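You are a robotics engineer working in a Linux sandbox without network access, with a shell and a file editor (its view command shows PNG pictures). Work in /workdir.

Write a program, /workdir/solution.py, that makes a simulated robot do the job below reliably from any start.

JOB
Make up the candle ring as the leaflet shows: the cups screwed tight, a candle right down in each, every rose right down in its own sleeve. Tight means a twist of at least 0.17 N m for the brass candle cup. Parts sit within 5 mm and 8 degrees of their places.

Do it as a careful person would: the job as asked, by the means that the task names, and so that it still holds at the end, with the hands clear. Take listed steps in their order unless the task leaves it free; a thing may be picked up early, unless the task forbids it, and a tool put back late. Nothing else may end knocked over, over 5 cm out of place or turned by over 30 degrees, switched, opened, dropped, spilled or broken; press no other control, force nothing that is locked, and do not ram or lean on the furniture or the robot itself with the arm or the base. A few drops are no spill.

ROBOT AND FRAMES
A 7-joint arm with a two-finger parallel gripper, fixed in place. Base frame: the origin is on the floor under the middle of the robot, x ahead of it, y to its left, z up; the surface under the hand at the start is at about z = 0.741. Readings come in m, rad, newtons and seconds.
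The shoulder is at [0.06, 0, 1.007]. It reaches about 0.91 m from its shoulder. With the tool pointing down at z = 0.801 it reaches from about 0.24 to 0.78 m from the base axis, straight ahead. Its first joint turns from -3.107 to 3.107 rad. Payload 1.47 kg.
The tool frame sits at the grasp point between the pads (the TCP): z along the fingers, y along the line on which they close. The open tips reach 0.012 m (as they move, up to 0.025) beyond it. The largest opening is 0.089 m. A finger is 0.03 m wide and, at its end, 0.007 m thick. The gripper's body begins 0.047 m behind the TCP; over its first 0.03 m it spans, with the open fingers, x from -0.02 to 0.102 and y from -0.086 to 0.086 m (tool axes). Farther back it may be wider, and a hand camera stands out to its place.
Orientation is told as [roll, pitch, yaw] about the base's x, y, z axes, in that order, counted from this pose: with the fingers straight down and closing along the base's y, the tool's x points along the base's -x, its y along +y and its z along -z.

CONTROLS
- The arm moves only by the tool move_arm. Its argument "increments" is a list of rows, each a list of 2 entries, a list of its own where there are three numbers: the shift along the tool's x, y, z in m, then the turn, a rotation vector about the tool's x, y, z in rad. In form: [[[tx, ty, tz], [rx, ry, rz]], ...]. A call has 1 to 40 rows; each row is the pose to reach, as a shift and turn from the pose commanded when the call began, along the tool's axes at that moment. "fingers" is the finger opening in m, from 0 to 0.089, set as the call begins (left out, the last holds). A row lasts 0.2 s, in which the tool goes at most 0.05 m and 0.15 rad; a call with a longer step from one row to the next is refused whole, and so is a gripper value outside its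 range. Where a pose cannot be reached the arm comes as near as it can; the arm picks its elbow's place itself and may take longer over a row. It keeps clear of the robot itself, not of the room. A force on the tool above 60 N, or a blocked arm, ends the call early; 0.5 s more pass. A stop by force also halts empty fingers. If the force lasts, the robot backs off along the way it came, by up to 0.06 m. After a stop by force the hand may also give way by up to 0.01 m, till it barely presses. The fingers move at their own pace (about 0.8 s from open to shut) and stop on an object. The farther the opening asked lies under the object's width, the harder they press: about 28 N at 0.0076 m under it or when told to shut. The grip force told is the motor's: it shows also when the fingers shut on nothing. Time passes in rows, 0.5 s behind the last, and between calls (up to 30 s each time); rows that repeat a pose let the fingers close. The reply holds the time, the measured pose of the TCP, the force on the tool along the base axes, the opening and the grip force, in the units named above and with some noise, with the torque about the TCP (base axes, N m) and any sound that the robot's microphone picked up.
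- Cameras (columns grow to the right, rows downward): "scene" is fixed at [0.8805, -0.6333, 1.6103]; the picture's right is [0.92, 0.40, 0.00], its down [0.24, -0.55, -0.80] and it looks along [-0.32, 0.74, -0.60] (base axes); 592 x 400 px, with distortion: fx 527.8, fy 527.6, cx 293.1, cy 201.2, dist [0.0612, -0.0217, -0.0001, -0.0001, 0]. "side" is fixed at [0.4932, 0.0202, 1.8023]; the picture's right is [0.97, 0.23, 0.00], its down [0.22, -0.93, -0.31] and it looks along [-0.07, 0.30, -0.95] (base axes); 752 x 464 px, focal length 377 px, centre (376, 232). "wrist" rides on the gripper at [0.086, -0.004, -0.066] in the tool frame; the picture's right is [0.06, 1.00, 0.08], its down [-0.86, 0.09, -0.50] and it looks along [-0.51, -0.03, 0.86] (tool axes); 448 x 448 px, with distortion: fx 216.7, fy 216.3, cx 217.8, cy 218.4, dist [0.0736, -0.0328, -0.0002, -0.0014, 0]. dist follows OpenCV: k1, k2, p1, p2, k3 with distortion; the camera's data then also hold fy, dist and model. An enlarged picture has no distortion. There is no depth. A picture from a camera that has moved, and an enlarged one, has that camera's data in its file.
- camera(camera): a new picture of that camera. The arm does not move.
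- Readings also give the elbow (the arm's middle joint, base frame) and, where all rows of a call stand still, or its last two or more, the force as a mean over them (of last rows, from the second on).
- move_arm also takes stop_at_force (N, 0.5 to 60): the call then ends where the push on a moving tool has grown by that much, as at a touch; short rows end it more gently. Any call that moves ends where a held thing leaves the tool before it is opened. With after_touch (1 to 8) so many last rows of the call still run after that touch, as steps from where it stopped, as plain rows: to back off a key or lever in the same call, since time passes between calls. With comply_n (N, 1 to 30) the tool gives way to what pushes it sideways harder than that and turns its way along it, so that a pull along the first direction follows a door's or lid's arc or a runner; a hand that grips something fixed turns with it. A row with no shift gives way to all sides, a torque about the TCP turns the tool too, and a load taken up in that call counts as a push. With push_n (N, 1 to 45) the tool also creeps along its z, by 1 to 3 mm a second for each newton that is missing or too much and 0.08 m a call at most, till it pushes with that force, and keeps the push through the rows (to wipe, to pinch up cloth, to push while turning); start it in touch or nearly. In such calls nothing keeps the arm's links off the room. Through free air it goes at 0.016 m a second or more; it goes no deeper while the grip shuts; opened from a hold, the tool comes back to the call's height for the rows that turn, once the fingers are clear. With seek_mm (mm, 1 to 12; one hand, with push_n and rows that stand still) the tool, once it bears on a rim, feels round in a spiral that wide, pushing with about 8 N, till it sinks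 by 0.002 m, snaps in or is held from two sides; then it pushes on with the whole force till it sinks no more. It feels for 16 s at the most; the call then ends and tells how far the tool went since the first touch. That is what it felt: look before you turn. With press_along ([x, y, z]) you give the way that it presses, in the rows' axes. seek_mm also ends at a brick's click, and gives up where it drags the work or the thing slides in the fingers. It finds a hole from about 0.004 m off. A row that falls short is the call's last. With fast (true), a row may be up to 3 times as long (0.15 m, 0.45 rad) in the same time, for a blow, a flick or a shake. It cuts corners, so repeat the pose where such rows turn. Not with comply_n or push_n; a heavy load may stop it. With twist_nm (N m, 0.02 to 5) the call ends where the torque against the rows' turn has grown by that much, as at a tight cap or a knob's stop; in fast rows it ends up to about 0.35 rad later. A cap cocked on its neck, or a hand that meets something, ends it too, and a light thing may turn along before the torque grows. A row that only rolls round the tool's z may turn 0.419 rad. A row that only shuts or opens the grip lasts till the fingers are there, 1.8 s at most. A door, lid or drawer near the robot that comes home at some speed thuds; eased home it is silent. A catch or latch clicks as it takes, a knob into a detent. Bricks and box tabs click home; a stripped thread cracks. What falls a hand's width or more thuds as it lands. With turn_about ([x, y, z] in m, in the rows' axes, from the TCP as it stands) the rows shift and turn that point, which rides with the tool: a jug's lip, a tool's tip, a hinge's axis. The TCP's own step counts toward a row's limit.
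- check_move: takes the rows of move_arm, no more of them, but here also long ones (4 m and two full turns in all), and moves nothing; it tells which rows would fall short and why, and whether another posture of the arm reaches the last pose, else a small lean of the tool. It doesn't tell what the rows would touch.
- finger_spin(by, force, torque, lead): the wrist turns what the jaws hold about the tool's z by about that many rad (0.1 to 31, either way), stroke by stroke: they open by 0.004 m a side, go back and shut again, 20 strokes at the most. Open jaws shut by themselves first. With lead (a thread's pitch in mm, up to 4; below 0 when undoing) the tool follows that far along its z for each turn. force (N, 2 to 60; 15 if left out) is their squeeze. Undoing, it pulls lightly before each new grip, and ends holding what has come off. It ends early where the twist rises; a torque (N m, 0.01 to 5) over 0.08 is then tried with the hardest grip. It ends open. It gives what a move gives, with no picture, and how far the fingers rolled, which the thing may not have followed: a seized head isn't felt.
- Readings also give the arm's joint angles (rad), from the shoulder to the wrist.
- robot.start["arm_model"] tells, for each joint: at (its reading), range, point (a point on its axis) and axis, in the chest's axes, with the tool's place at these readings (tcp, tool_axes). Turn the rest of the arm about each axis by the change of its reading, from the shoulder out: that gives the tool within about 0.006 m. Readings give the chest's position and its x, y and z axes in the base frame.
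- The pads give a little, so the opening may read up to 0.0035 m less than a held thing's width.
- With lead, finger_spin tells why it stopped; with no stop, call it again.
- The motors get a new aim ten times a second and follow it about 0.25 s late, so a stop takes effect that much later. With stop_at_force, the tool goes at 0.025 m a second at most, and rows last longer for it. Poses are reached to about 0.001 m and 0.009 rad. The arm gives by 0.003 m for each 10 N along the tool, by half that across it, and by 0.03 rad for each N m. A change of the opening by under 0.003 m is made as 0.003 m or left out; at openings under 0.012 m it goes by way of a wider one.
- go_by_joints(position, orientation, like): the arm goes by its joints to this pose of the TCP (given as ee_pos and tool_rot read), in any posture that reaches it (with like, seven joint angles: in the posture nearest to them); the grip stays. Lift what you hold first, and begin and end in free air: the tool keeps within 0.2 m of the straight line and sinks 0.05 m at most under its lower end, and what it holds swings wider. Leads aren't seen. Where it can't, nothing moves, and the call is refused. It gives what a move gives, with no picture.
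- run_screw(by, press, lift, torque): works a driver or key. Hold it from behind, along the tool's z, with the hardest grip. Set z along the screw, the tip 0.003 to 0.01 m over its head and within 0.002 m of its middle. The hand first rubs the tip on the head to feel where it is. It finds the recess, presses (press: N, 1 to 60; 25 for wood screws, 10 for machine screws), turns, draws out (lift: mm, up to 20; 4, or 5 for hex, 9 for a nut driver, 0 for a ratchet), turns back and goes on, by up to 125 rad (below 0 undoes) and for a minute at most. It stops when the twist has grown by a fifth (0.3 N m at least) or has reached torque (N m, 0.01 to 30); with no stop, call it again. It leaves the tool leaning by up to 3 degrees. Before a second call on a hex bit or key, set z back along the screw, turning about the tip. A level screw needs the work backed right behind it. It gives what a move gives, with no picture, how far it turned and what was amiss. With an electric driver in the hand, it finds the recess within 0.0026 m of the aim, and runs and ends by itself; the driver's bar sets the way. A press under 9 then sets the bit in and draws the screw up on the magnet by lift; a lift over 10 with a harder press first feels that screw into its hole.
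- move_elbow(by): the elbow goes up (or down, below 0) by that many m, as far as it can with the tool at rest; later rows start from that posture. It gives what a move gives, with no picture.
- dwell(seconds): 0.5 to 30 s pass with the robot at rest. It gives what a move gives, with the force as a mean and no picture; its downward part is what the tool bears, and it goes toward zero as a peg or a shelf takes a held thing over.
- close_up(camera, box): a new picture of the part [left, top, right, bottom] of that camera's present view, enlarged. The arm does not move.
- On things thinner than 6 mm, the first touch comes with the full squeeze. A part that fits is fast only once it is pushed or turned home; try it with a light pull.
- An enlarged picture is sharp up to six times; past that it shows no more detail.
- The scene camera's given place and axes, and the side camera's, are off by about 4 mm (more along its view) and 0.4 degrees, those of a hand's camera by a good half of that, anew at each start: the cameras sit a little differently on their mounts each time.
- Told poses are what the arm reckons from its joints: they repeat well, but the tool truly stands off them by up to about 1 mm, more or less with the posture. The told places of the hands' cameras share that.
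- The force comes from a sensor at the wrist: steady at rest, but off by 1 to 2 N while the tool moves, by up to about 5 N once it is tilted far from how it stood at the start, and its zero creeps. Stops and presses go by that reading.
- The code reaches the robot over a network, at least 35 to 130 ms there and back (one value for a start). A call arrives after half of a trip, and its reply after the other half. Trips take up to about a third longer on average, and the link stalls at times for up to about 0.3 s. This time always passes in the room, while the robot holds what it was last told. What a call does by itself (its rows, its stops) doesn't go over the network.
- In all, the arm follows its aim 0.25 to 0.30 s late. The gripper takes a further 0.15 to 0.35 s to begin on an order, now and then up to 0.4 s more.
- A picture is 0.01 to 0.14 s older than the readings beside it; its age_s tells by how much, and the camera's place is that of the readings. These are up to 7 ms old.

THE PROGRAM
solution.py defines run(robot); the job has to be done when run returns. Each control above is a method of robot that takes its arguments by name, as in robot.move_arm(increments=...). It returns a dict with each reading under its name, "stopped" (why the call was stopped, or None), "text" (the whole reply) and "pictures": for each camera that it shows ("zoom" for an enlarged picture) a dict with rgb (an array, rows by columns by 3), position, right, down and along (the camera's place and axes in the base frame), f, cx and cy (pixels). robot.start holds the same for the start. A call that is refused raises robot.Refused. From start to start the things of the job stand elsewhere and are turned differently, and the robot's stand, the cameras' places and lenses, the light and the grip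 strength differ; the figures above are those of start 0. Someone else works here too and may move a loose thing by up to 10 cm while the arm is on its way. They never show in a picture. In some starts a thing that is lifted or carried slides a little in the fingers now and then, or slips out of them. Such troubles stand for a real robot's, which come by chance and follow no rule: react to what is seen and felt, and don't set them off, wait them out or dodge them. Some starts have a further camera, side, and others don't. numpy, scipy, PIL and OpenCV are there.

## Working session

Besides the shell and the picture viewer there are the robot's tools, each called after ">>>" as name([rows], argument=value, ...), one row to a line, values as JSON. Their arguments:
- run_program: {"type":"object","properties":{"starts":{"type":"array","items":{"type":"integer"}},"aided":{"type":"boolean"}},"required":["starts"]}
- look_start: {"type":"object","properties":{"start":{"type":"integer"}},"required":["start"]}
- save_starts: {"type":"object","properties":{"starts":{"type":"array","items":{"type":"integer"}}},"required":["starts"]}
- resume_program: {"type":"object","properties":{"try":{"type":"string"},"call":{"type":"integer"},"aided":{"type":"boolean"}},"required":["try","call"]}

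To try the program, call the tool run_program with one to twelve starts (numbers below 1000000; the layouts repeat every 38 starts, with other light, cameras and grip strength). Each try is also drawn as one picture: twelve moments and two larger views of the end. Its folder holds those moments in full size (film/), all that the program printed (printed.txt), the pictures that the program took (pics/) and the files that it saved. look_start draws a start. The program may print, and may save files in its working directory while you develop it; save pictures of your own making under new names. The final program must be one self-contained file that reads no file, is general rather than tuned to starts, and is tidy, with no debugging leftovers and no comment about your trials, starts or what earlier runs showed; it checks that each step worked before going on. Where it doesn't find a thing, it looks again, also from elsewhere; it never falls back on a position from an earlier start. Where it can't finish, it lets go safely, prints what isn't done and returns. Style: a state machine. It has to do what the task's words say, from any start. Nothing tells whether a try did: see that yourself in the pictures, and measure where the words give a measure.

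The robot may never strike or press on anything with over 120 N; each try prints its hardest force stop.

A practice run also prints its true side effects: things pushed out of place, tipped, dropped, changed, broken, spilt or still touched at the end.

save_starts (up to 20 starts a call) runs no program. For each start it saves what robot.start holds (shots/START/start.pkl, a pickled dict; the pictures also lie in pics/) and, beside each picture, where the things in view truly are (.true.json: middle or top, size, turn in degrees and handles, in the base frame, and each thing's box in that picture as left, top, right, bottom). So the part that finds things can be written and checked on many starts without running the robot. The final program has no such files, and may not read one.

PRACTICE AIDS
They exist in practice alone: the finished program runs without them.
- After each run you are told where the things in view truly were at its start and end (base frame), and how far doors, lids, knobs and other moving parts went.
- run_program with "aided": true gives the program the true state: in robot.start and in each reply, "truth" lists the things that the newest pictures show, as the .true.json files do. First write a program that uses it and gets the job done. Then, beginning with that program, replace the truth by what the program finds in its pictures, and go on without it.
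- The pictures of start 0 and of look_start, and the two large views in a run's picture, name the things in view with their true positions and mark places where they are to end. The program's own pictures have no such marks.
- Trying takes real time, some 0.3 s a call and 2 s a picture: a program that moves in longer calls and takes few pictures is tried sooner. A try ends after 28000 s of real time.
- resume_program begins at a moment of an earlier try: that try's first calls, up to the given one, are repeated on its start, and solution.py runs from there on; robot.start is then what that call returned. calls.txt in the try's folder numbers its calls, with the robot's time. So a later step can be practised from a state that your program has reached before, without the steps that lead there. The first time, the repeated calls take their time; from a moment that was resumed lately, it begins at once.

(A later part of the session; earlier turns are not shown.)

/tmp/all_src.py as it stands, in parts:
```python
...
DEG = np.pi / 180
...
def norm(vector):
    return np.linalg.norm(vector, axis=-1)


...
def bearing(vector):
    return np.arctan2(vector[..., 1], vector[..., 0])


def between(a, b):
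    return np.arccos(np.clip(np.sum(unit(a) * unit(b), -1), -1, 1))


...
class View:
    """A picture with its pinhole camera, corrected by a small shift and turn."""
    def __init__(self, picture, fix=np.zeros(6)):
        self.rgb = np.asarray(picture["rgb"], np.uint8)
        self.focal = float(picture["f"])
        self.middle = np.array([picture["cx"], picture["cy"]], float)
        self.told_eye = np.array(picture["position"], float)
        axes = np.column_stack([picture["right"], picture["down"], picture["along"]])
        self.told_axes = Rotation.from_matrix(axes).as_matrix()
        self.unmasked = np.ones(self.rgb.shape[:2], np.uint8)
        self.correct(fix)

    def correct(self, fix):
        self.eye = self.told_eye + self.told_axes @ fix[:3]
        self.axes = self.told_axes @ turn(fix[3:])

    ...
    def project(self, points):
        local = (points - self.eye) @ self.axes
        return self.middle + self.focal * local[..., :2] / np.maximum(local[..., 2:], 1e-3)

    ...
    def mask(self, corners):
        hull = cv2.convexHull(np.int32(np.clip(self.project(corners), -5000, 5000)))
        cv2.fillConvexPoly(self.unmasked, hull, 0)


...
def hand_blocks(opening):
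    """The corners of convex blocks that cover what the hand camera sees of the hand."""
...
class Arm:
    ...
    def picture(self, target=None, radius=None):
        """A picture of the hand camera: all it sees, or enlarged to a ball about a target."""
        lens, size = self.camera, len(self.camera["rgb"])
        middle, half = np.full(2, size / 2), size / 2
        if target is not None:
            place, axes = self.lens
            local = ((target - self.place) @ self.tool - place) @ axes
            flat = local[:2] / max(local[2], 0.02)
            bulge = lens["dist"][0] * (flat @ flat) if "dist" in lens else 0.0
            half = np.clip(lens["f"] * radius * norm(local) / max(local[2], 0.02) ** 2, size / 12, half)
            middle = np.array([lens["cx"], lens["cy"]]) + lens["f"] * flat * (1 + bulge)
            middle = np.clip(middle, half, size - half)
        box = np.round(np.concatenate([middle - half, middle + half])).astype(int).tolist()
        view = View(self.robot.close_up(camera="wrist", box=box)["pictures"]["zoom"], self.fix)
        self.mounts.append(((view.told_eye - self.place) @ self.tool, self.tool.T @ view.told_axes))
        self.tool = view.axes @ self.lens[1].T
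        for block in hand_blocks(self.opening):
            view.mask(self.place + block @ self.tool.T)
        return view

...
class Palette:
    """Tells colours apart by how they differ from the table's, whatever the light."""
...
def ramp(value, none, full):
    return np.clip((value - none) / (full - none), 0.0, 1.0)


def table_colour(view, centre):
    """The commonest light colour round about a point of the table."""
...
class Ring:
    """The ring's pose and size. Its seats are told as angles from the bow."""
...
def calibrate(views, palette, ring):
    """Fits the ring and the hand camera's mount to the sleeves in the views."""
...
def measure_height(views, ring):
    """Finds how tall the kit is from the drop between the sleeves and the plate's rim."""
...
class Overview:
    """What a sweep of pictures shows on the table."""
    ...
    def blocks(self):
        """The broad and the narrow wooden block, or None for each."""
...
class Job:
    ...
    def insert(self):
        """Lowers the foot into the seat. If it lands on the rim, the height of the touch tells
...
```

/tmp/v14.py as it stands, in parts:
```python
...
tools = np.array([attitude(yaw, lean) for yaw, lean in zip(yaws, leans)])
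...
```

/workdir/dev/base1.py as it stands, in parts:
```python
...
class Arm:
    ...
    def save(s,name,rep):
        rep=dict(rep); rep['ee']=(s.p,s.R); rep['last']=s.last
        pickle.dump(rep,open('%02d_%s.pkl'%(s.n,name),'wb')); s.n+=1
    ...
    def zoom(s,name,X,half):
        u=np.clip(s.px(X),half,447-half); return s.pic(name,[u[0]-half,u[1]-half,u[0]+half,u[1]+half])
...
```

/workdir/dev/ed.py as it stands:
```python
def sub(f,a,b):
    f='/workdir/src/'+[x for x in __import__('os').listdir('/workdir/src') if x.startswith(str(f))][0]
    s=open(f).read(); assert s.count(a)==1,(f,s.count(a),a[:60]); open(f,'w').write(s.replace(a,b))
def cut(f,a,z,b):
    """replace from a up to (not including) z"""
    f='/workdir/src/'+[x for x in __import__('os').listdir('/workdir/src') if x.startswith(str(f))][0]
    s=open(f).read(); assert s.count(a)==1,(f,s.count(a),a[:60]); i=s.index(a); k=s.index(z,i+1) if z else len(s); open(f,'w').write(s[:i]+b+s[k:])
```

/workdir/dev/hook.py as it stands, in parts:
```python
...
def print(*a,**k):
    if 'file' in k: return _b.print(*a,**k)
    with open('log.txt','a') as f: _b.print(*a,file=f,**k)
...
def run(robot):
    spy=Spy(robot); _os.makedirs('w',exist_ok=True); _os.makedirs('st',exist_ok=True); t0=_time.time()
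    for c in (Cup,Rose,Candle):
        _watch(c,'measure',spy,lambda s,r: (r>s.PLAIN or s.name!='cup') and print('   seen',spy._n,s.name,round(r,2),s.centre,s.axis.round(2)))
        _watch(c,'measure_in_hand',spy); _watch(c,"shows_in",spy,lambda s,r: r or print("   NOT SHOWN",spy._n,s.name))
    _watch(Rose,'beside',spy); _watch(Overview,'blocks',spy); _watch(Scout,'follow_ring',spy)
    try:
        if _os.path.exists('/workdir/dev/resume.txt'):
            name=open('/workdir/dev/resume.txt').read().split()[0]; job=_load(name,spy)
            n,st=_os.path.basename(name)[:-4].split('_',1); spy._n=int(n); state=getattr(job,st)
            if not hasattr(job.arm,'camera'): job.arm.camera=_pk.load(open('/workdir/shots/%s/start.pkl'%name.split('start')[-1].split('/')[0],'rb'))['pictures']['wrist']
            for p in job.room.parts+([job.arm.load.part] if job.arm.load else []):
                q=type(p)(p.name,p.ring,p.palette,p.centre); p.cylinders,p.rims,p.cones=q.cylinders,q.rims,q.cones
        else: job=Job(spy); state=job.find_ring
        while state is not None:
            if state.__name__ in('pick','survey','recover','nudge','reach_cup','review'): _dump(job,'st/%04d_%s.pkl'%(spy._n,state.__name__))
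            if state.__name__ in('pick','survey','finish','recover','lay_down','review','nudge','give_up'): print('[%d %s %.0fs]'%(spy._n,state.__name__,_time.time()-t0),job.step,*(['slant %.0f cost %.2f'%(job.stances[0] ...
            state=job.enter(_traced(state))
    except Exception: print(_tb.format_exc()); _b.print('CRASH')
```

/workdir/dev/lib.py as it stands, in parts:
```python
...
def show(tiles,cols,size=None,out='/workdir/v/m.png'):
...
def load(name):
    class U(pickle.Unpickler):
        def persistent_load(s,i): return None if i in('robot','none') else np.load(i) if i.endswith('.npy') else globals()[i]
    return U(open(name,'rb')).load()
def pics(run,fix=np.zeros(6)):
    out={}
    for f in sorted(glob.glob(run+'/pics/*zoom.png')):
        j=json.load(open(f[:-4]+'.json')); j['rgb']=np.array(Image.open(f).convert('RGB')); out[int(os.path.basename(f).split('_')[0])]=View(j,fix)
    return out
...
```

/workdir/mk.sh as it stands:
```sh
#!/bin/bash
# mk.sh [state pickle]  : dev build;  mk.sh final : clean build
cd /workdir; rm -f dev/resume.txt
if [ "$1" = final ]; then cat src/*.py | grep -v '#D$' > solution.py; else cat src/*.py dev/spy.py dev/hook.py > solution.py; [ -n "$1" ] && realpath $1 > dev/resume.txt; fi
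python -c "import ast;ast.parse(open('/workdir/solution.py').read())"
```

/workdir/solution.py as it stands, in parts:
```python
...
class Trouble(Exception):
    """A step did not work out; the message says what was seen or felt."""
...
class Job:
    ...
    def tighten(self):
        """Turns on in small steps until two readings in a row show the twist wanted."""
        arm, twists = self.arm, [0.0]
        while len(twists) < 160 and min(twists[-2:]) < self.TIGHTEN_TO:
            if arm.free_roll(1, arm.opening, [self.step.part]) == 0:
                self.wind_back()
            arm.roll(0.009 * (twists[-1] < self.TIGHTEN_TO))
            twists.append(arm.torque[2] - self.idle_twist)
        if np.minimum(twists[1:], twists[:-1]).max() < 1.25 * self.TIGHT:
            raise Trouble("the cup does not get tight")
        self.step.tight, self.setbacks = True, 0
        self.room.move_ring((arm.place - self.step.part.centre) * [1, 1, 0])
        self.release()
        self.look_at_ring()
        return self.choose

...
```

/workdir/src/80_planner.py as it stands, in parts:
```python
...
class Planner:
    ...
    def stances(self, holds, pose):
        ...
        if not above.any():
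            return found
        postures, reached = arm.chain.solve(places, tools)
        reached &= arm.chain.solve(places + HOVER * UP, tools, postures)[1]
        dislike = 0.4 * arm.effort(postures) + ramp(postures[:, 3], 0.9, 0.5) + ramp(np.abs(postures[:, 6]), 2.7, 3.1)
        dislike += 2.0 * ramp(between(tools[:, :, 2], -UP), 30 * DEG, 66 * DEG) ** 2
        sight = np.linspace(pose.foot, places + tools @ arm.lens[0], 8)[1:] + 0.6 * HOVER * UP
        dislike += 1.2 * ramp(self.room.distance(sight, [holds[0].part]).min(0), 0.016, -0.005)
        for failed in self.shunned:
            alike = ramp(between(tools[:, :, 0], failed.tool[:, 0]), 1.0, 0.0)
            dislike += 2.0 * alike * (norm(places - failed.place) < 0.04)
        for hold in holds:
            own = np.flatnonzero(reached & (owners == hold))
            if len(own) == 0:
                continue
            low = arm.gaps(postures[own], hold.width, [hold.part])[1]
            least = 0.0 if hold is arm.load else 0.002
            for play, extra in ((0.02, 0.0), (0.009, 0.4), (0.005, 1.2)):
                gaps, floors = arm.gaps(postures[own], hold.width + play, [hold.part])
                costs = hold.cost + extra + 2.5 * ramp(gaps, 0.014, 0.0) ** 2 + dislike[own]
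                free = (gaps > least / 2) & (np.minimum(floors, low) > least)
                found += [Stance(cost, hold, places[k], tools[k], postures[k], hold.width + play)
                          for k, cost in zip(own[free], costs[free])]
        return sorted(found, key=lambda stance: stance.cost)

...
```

View /workdir/v/a.png

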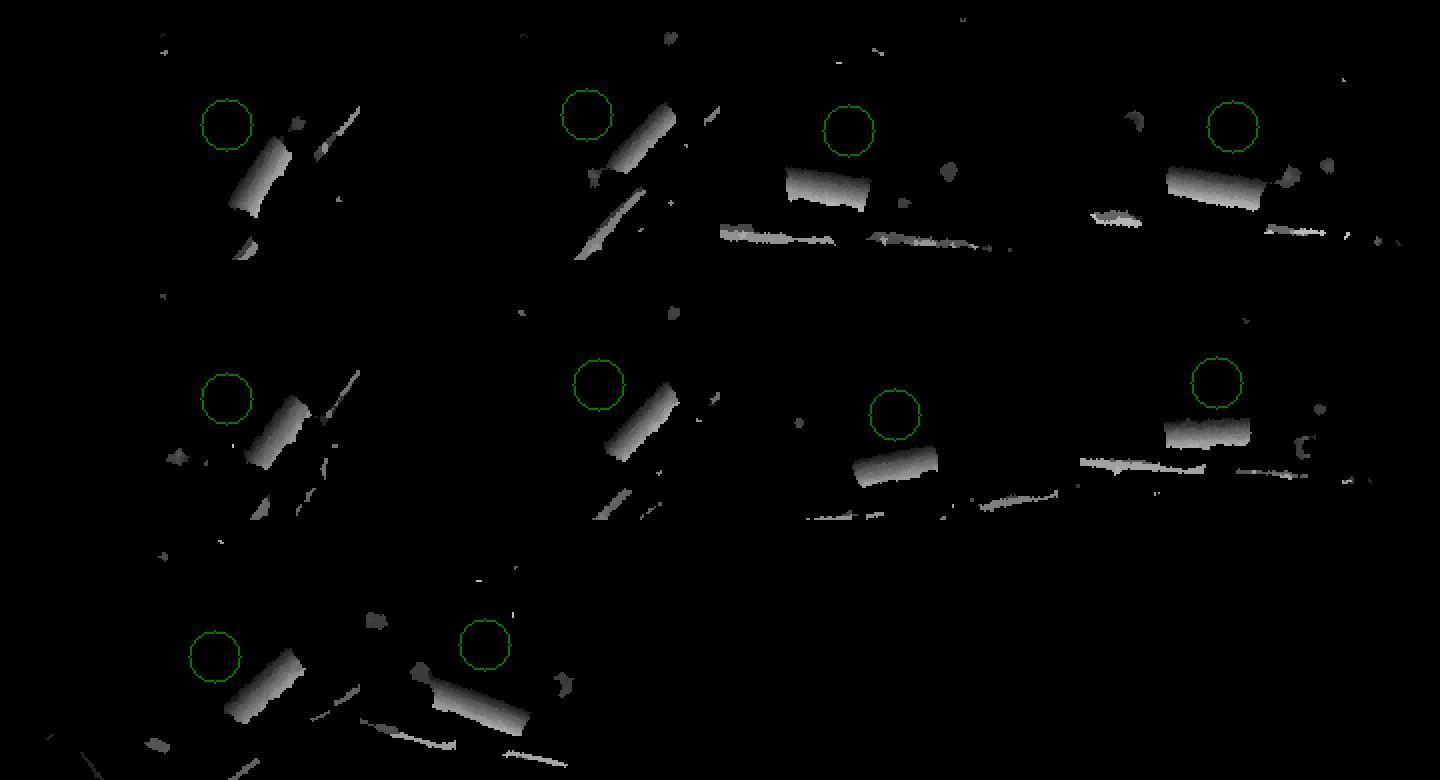

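View /workdir/v/b.png

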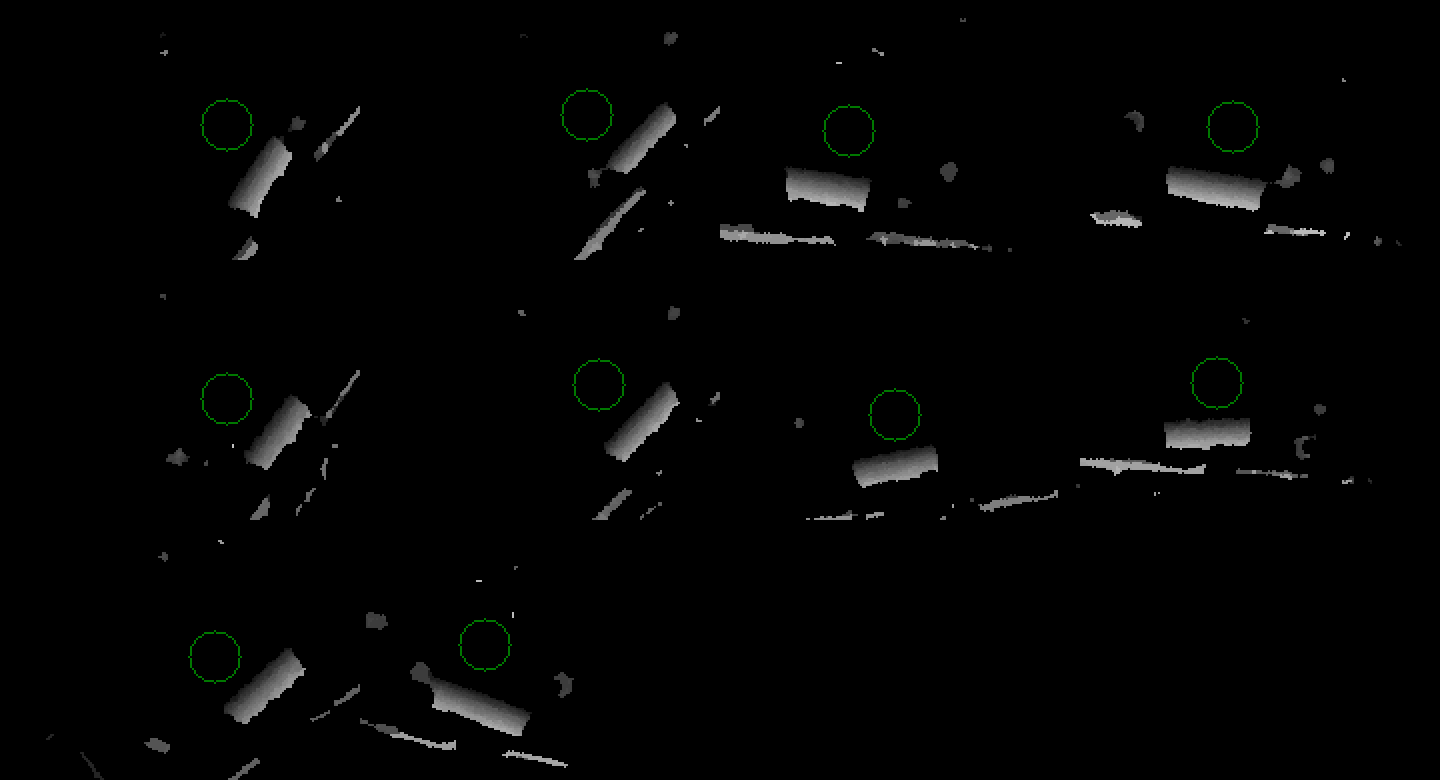

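```bash
cd /workdir && ls runs/032_start24/pics | sed -n '7,12p;485,490p'; cat > dev/check.py <<'E'
import sys; sys.path.insert(0,'/workdir/dev')
from lib import *
T=[]
for r in sys.argv[1:]:
    L=[l.split() for l in open(r+'/calls.txt')]
    z=[int(l[0]) for l in L if l[3]=='close_up']
    F=dict(zip(z,sorted(glob.glob(r+'/pics/*zoom.png')))); assert len(F)==len(z)
    k=next(i for i in range(1,len(z)) if z[i]+1==z[i+1])
    g=lambda n: np.array(Image.open(F[n]).convert('RGB'))
    ic=[cv2.resize(g(n),(107,107),interpolation=cv2.INTER_AREA) for n in z[k:k+5]]+[np.zeros((107,107,3),'uint8')]
    cv2.putText(ic[-1],r.split('start')[-1],(10,70),0,1.5,(255,255,255),2)
    ic=np.vstack([np.hstack(ic[i:i+2]) for i in (0,2,4)])[:320]
    T.append(np.hstack([ic]+[cv2.resize(g(n),(320,320),interpolation=cv2.INTER_AREA) for n in (z[k+5],z[-2],z[-1])]))
show(T,1)
E
python dev/check.py runs/032_start2[0-2] && cp v/m.png v/a.png; python dev/check.py runs/032_start2[3-5] && cp v/m.png v/b.png
```

```text
001_zoom.json
001_zoom.png
003_zoom.json
003_zoom.png
006_zoom.json
006_zoom.png
987_zoom.json
987_zoom.png
990_zoom.json
990_zoom.png
993_zoom.json
993_zoom.png
```

View /workdir/v/a.png

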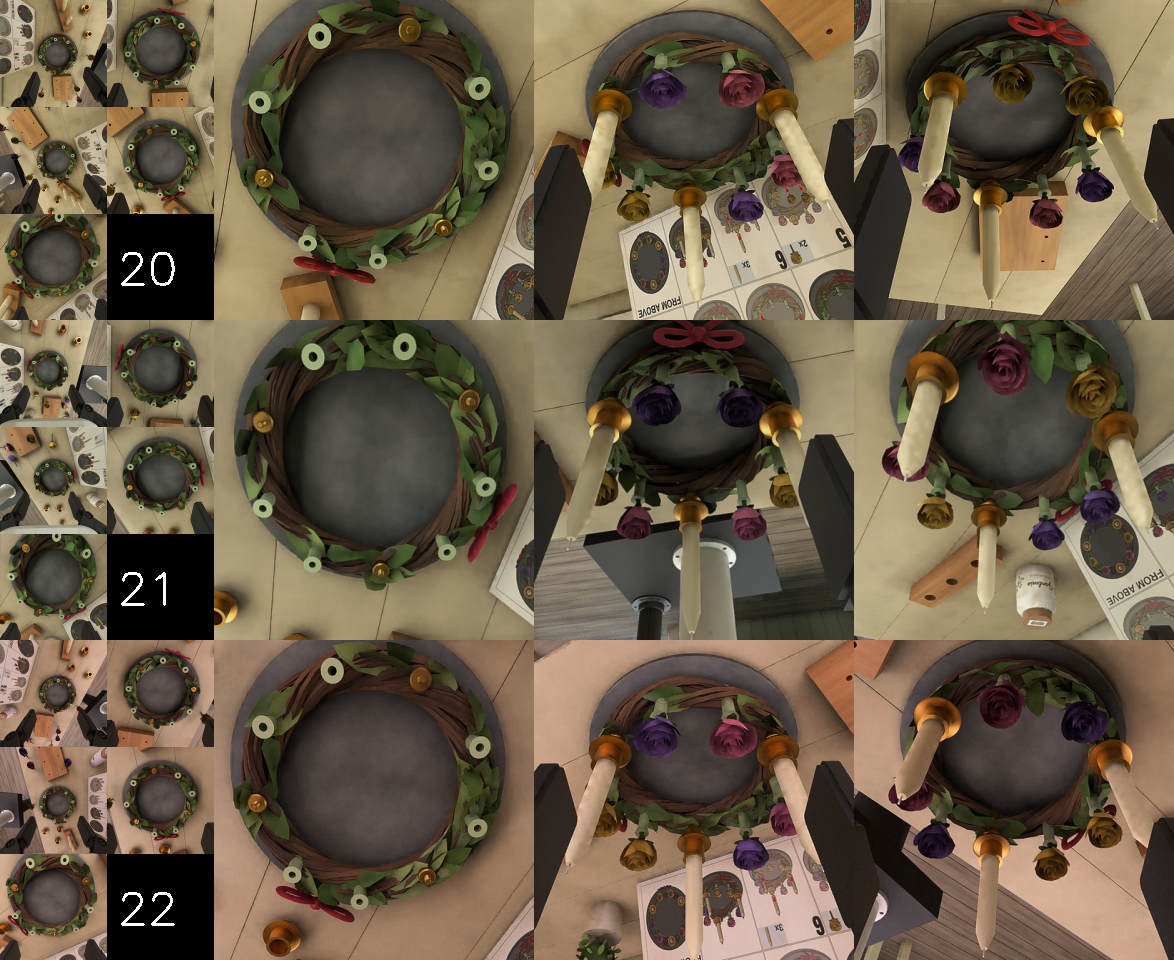

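View /workdir/v/b.png

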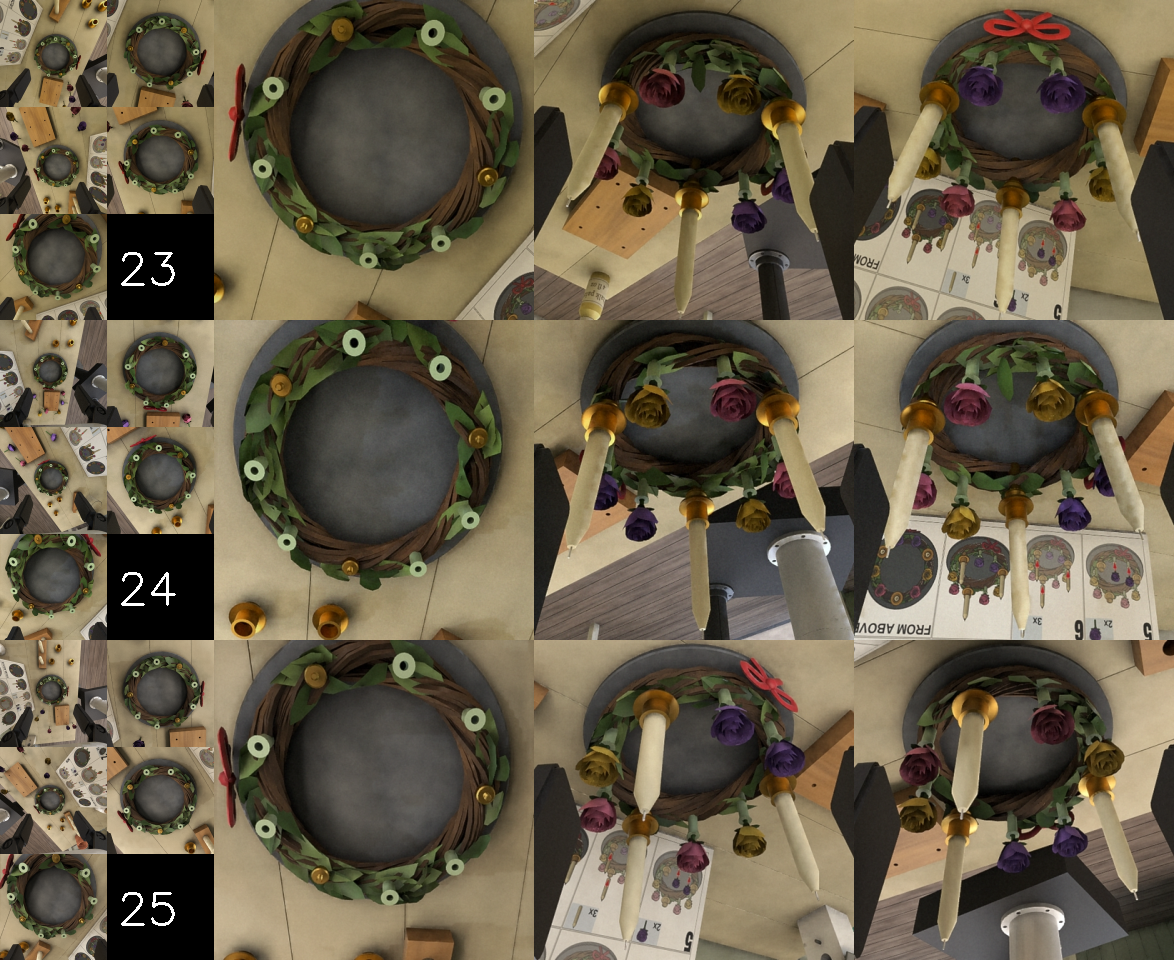

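```bash
cd /workdir && sed -i 's/range(1,len(z))/range(28,len(z))/; s/(z\[k+5\],z\[-2\],z\[-1\])/(z[k+5],z[-1])/; s/show(T,1)/show(T,2,760)/' dev/check.py && python dev/check.py runs/032_start2[0-5] && cp v/m.png v/a.png; cat > dev/strip.py <<'E'
import sys; sys.path.insert(0,'/workdir/dev')
from lib import *
r=sys.argv[1]
L=[l.split() for l in open(r+'/calls.txt')]
z=[int(l[0]) for l in L if l[3]=='close_up']
F=dict(zip(z,sorted(glob.glob(r+'/pics/*zoom.png'),key=lambda f:int(f.split('/')[-1].split('_')[0]))))
if len(sys.argv)==2:
    s=''.join(l[3][0] for l in L)
    for i in range(0,len(s),100): print(i+1,' '.join(s[k:k+10] for k in range(i,i+100,10)))
else:
    T=[]
    for a in sys.argv[2:]:
        a,b=map(int,a.split('-'))
        for n in z:
            if a<=n<=b:
                im=cv2.resize(np.array(Image.open(F[n]).convert('RGB')),(300,300),interpolation=cv2.INTER_AREA); cv2.putText(im,str(n),(5,25),0,.8,(255,0,0),2); T.append(im)
                j=json.load(open(F[n][:-3]+'json')); print(n,np.round(j['position'],3),np.round(j['along'],2))
    show(T,5)
E
python dev/strip.py runs/032_start24
```

```text
1 cgcgccgccg cgcgcgcgcg cgcgcgcgcg gcgcgcgcgc gcgcgcgcgc gcgcgcgcgc gcgcgcgcgc gcggccgcgc cgcggcgcgc gcgcgcgcgc
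101 gcgcgcgggc gcgcgcgggg cgcgcggcgc gcggcgcgcg cgcgcgcgcg cgcgcgcgcg cgcmgggcmm mmggcmgcmc mcmmmmmmcg cmmmmmmmmm
201 mmmmmmmmmm mmmmmmmmmm mmmmmmmmmm mmmmmmmmmm mmmmmmmmmm mmmmmmmmmm mmmmmmmmmm mmmmmmmmmm mmmmmmmmmc gcmmmmgcmg
301 cmcmcmmmmm mcgcmmmmmm mmmmmmmmmm mmmmmmmmmm mmmmmmmmmm mmmmmmmmmm mmmmmmmmmm mmmmmcgcmm mgggcmcmgc mcmcmmmmmm
401 mcgcmmmmmm mmmmmmmmmm mmmmmmmmmm mmmmmmmmmm mmmmmmmmmm mmmmmmmmmm mmmmmmmmmm mmmmmmmmmm mmcmgcmmmm ggcmgcmcmc
501 mmmmmcmmmm cmggcmmmgg ggmmmmmggg gcgcgcgcgc gcgcgcgcgc gcgcgcgcgc gcgcgcgcgc gcgcgcgcmg cmmmmgcmgc mcmcmmmmcm
601 mmmcgggcmm mmggcmgcmc mcmmmmmmcm mmmcmmgggg cmmmmggcgc gcgcgcgcgc gcgcgcgcgc gcgcgcgcgc gcgcgcgcgg gcgcgcmggc
701 mmmmggcgcg cgcgcgcgcg cgcgcgcgcg cgcgcgcgcg cgcgcgcggg cgcgcmggcm mmmggggcmg cmcmcmmcmm mmcggggcmm mmmgcmgcmc
801 mcmmmcmmmm cgggcmmmgg gcmgcmcmcm mmmmmmmmcm mmmcmggggc mmmgggcmgc mcmcmmmmmm cggggcmmmg cmgcmcmcmm mmmmmmmmcg
901 ggcmmmgggc mgcmcmcmmm mmmmcmmgcg gcggc      
```

View /workdir/v/a.png

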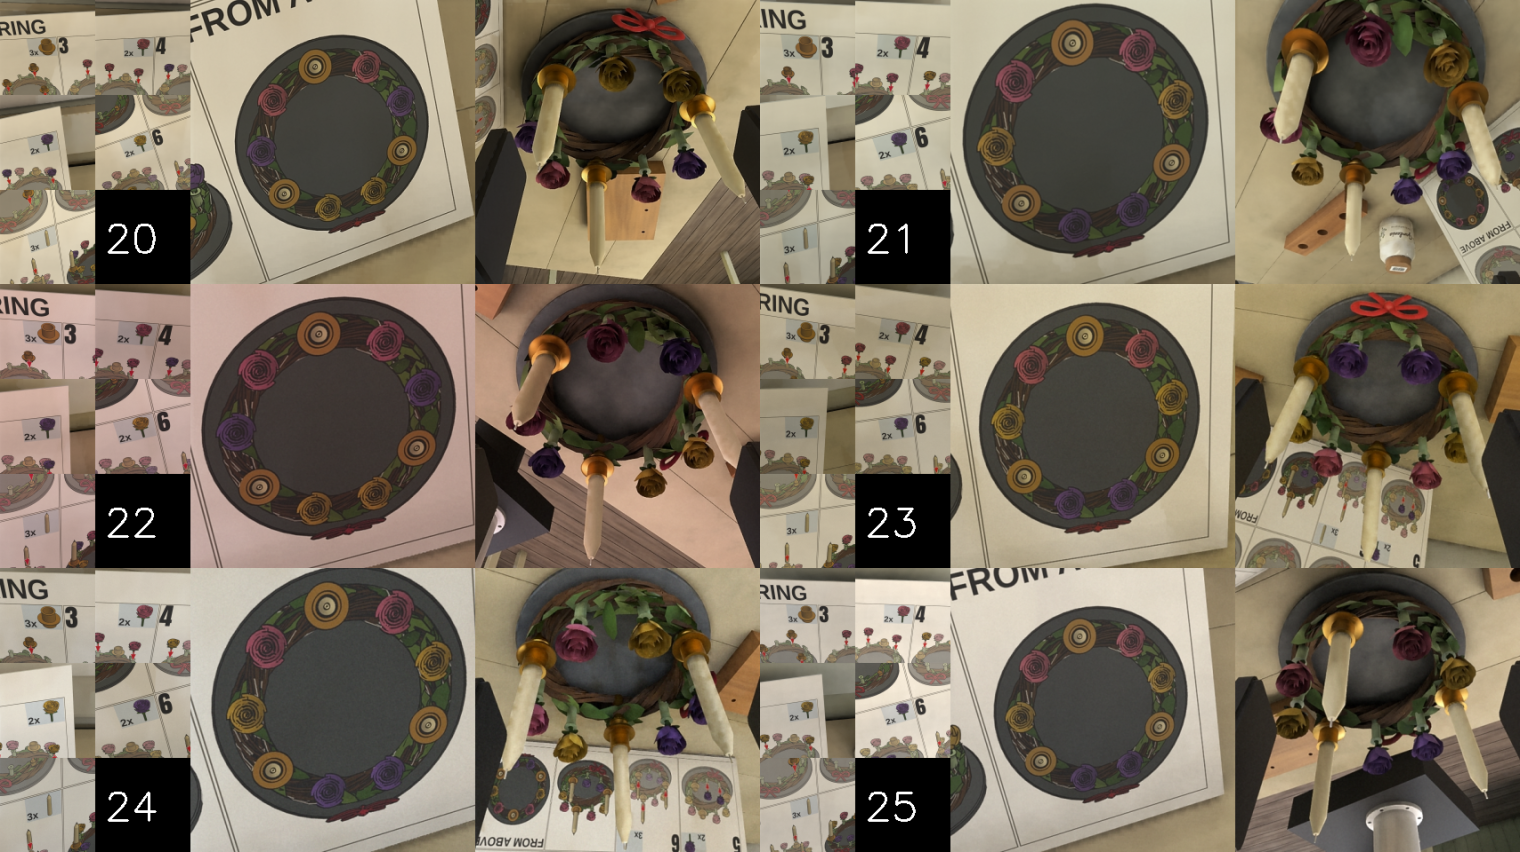

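```bash
cd /workdir && python dev/strip.py runs/032_start24 641-641 690-700 748-757; sed -n '641,646p;700,705p;757,762p' runs/032_start24/calls.txt
```

```text
641 [0.146 0.48  0.983] [ 0.1   0.18 -0.98]
692 [-0.04   0.364  0.961] [ 0.68  0.43 -0.59]
694 [0.147 0.258 0.962] [-0.03  0.55 -0.84]
696 [-0.005  0.625  0.962] [ 0.41 -0.37 -0.84]
700 [0.15  0.49  0.983] [ 0.07  0.1  -0.99]
751 [-0.038  0.366  0.963] [ 0.46  0.3  -0.84]
753 [-0.039  0.58   0.962] [ 0.49 -0.25 -0.84]
755 [0.148 0.688 0.962] [ 0.03 -0.55 -0.84]
641 1019.5 s close_up
642 1023.6 s move_arm
643 1025.5 s move_arm
644 1027.3 s move_arm
645 1029.0 s move_arm
646 1031.0 s go_by_joints
700 1111.9 s close_up
701 1115.5 s move_arm
702 1117.3 s move_arm
703 1119.2 s move_arm
704 1120.6 s move_arm
705 1122.5 s go_by_joints
757 1195.3 s go_by_joints
758 1197.2 s go_by_joints
759 1197.4 s close_up
760 1200.6 s move_arm
761 1201.5 s move_arm
762 1203.3 s move_arm
```

View /workdir/v/m.png

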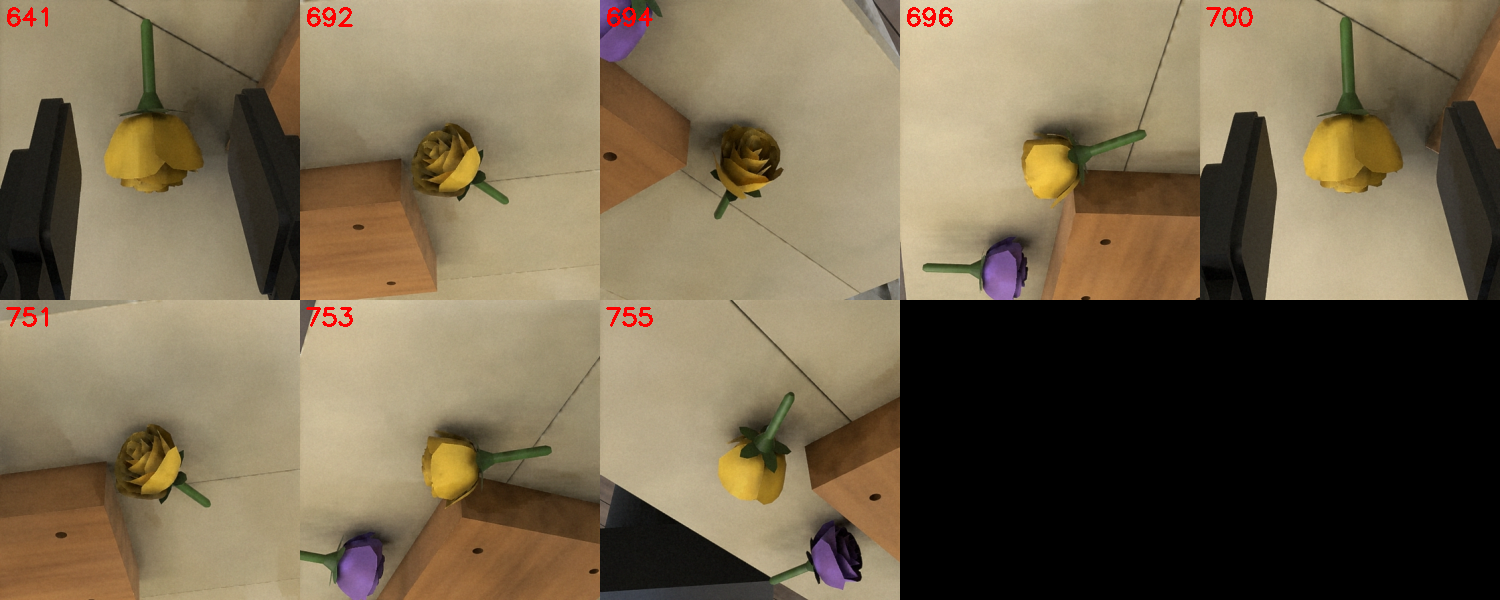

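```bash
cd /workdir && cat > dev/replay.py <<'E'
import sys; sys.path.insert(0,'/workdir/dev')
from lib import *
def views_of(r):
    L=[l.split() for l in open(r+'/calls.txt')]
    z=[int(l[0]) for l in L if l[3]=='close_up']
    F=dict(zip(z,sorted(glob.glob(r+'/pics/*zoom.png'),key=lambda f:int(f.split('/')[-1].split('_')[0]))))
    out={}
    for n,f in F.items():
        j=json.load(open(f[:-4]+'.json')); j['rgb']=np.array(Image.open(f).convert('RGB')); out[n]=View(j)
    return out
def masked(v):
    lens=np.array([0.086,-0.004,-0.066]); ax=Rotation.from_matrix(np.array([[0,1,0],[-0.86,0,-0.5],[-0.5,0,0.86]]).T).as_matrix()
    tool=v.axes@ax.T; place=v.eye-tool@lens
    for b in hand_blocks(0.089): v.mask(place+b@tool.T)
    return v
E
cat > /tmp/v15.py <<'E'
import sys; sys.path.insert(0,'/workdir/dev')
from replay import *
V=views_of('runs/032_start24'); ks=sorted(V)
c=np.array([0.476,0.204,0.857]); bow=bearing(np.array([0.428,0.283,0])-c)
ring=Ring(c,0.099,bow); pal=Palette(table_colour(V[8],c))
rv=[V[k] for k in ks if 10<k<36]
fix=calibrate(rv,pal,ring); measure_height(rv,ring); print(fix,ring.centre,ring.wide,ring.tall,ring.table)
for v in V.values(): v.correct(fix)
O=Overview([masked(V[k]) for k in ks if 35<k<73],ring,pal)
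B=O.blocks(); b=B[0]; print(b.centre,b.half,bearing(b.axes[:,0])/DEG)
T=[]
for k in (692,694,755,641):
    v=V[k]; im=v.rgb.copy()
    for h in (0,1):
        P=b.centre+np.array([[1,1,h],[1,-1,h],[-1,-1,h],[-1,1,h]])*b.half@b.axes.T
        cv2.polylines(im,[np.int32(v.project(P))],True,(255,0,0) if h else (0,0,255),1)
    T.append(im)
show(T,4,380)
E
python /tmp/v15.py
```

```text
[-0.0004 -0.0018  0.0052  0.0034  0.0034  0.0053] [0.4766 0.2035 0.8561] 1.0092466272027403 1.0800000000000003 0.7783063606984296
[0.2936 0.4135 0.7783] [0.105  0.0676 0.0308] 126.0
```

View /workdir/v/m.png

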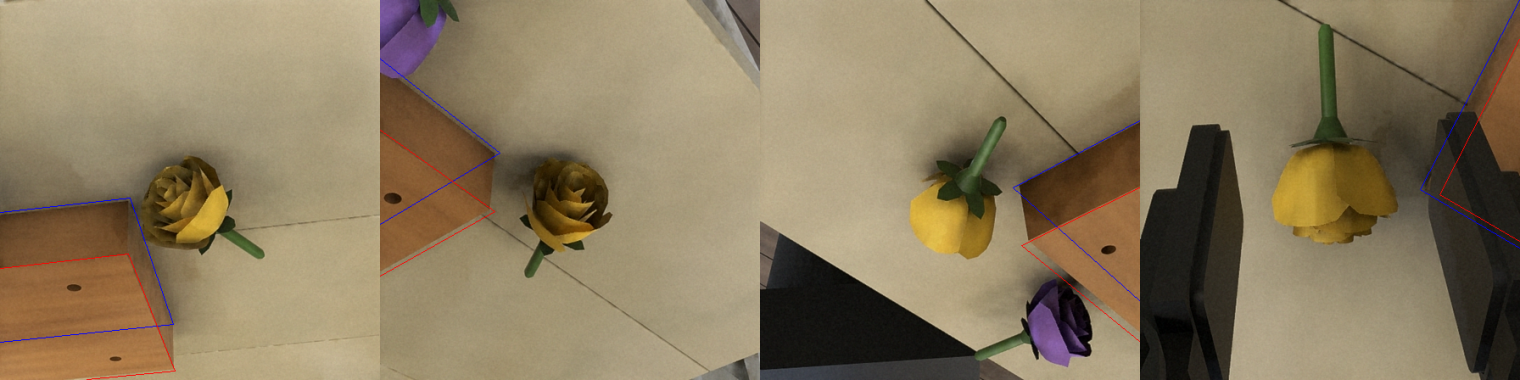

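```bash
cd /workdir && python - <<'E'
import sys; sys.path.insert(0,'dev')
from ed import *
sub('80','''        for failed in self.shunned:
            alike = ramp(between(tools[:, :, 0], failed.tool[:, 0]), 1.0, 0.0)
            dislike += 2.0 * alike * (norm(places - failed.place) < 0.04)
''','''        failures = np.zeros(len(places))
        for failed in self.shunned:
            failures += ramp(between(tools[:, :, 0], failed.tool[:, 0]), 1.0, 0.0) * (norm(places - failed.place) < 0.04)
''')
sub('80','''** 2 + dislike[own]
                free = (gaps > least / 2) &''','''** 2 + dislike[own] + 2.0 * failures[own]
                free = (gaps > least * (0.5 + failures[own])) &''')
E
python dev/strip.py runs/032_start20 | sed -n 4,6p; python dev/strip.py runs/032_start22 | sed -n 4,7p
```

```text
301 mmmmmmmmmm mmmmmmmmmm mmmmmmmmcg gggcmmmggc mgcmcmcmmm mmmmmmmmmc gcmmmmmmmm mmmmmmmmmm mmmmmmmmmm mmmmmmmmmm
401 mmmmmmmmcm ggcmmmggcm gcmcmcmmmm mmcmmmmcgg cmmmmmggcg cgcgcgcgcg cgcgcgcgcg cgcgcgcgcg cgcgcgcgcg ggcgcgcmgc
501 mmmgmmmmmg gcgcgcgcgc gcgcgcgcgc gcgcgcgcgc gcgcgcgcgc gcggcgcgcm ggcmmmmmmg ggcmgcmcmc mmmmmmmmcm mmmcgggcmm
301 mmmmmmmmmm mmmmmmmmmm mmmmmmmmmm mmmmmmmmmm mmmmmmmmmm cggcmmmgcm gcmcmcmmmm mmmmmcgcmm mmmmmmmmmm mmmmmmmmmm
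401 mmmmmmmmmm mmmmmmmmmm mmmmmmmmmm mmmmmmmmmc mgcmggcgcg cgcgcgcgcg cgcgcgcgcg cgcgcgcgcg cgcgcgcggg cgcgcggcgc
501 gcmggcmmmm mmmgggcmgc mcmcmmmcmm mmcggcmmmm mmmgggmmmm mgcgcgcgcg cgcgcgcgcg cgcgcgcgcg cgcgcgcgcg cgcgggcgcg
601 cmggcmmmgc mcmgcmcmcm mmmmcmmmmc gcmmmggggc mgcmcmcmmc mmmmcgggcm mmgggcmgcm cmcmmmmcmm mmcggggcmm mggggcmgcm
```

```bash
cd /workdir && python dev/strip.py runs/032_start20 441-441 492-500 554-563 >/dev/null; cp v/m.png v/a.png;  python dev/strip.py runs/032_start22 443-443 490-506 >/dev/null; python -c "
from PIL import Image; import numpy as np
Image.fromarray(np.vstack([np.array(Image.open(f)) for f in ('v/a.png','v/m.png')])).resize((1125,900)).save('v/m.png')"
```

```text
(no output)
```

View /workdir/v/m.png

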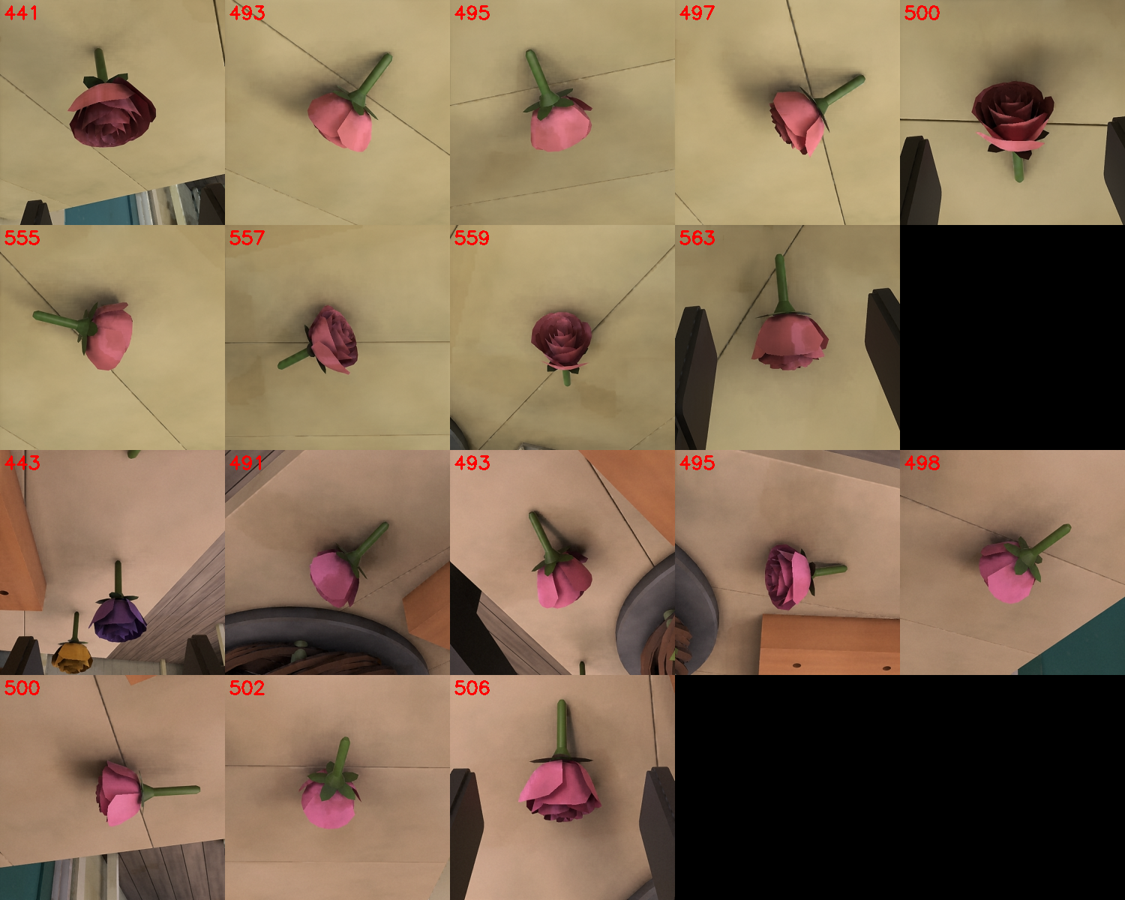

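```bash
cd /workdir && python - <<'E'
import sys; sys.path.insert(0,'dev')
from ed import *
sub('90','''        if np.minimum(twists[1:], twists[:-1]).max() < 1.25 * self.TIGHT:
            raise Trouble("the cup does not get tight")
''','''        reached = np.minimum(twists[1:], twists[:-1]).max()
        if reached < 1.25 * self.TIGHT:
            raise Trouble("the cup does not get tight")
        print(f"A cup is tight at {reached:.2f} N m.")
''')
E
./mk.sh final && cp solution.py old/final_033.py && diff old/final_032.py solution.py
```

```text
1835a1836
>         failures = np.zeros(len(places))
1837,1838c1838
<             alike = ramp(between(tools[:, :, 0], failed.tool[:, 0]), 1.0, 0.0)
<             dislike += 2.0 * alike * (norm(places - failed.place) < 0.04)
---
>             failures += ramp(between(tools[:, :, 0], failed.tool[:, 0]), 1.0, 0.0) * (norm(places - failed.place) < 0.04)
1847,1848c1847,1848
<                 costs = hold.cost + extra + 2.5 * ramp(gaps, 0.014, 0.0) ** 2 + dislike[own]
<                 free = (gaps > least / 2) & (np.minimum(floors, low) > least)
---
>                 costs = hold.cost + extra + 2.5 * ramp(gaps, 0.014, 0.0) ** 2 + dislike[own] + 2.0 * failures[own]
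>                 free = (gaps > least * (0.5 + failures[own])) & (np.minimum(floors, low) > least)
2185c2185,2186
<         if np.minimum(twists[1:], twists[:-1]).max() < 1.25 * self.TIGHT:
---
>         reached = np.minimum(twists[1:], twists[:-1]).max()
>         if reached < 1.25 * self.TIGHT:
2186a2188
>         print(f"A cup is tight at {reached:.2f} N m.")
```

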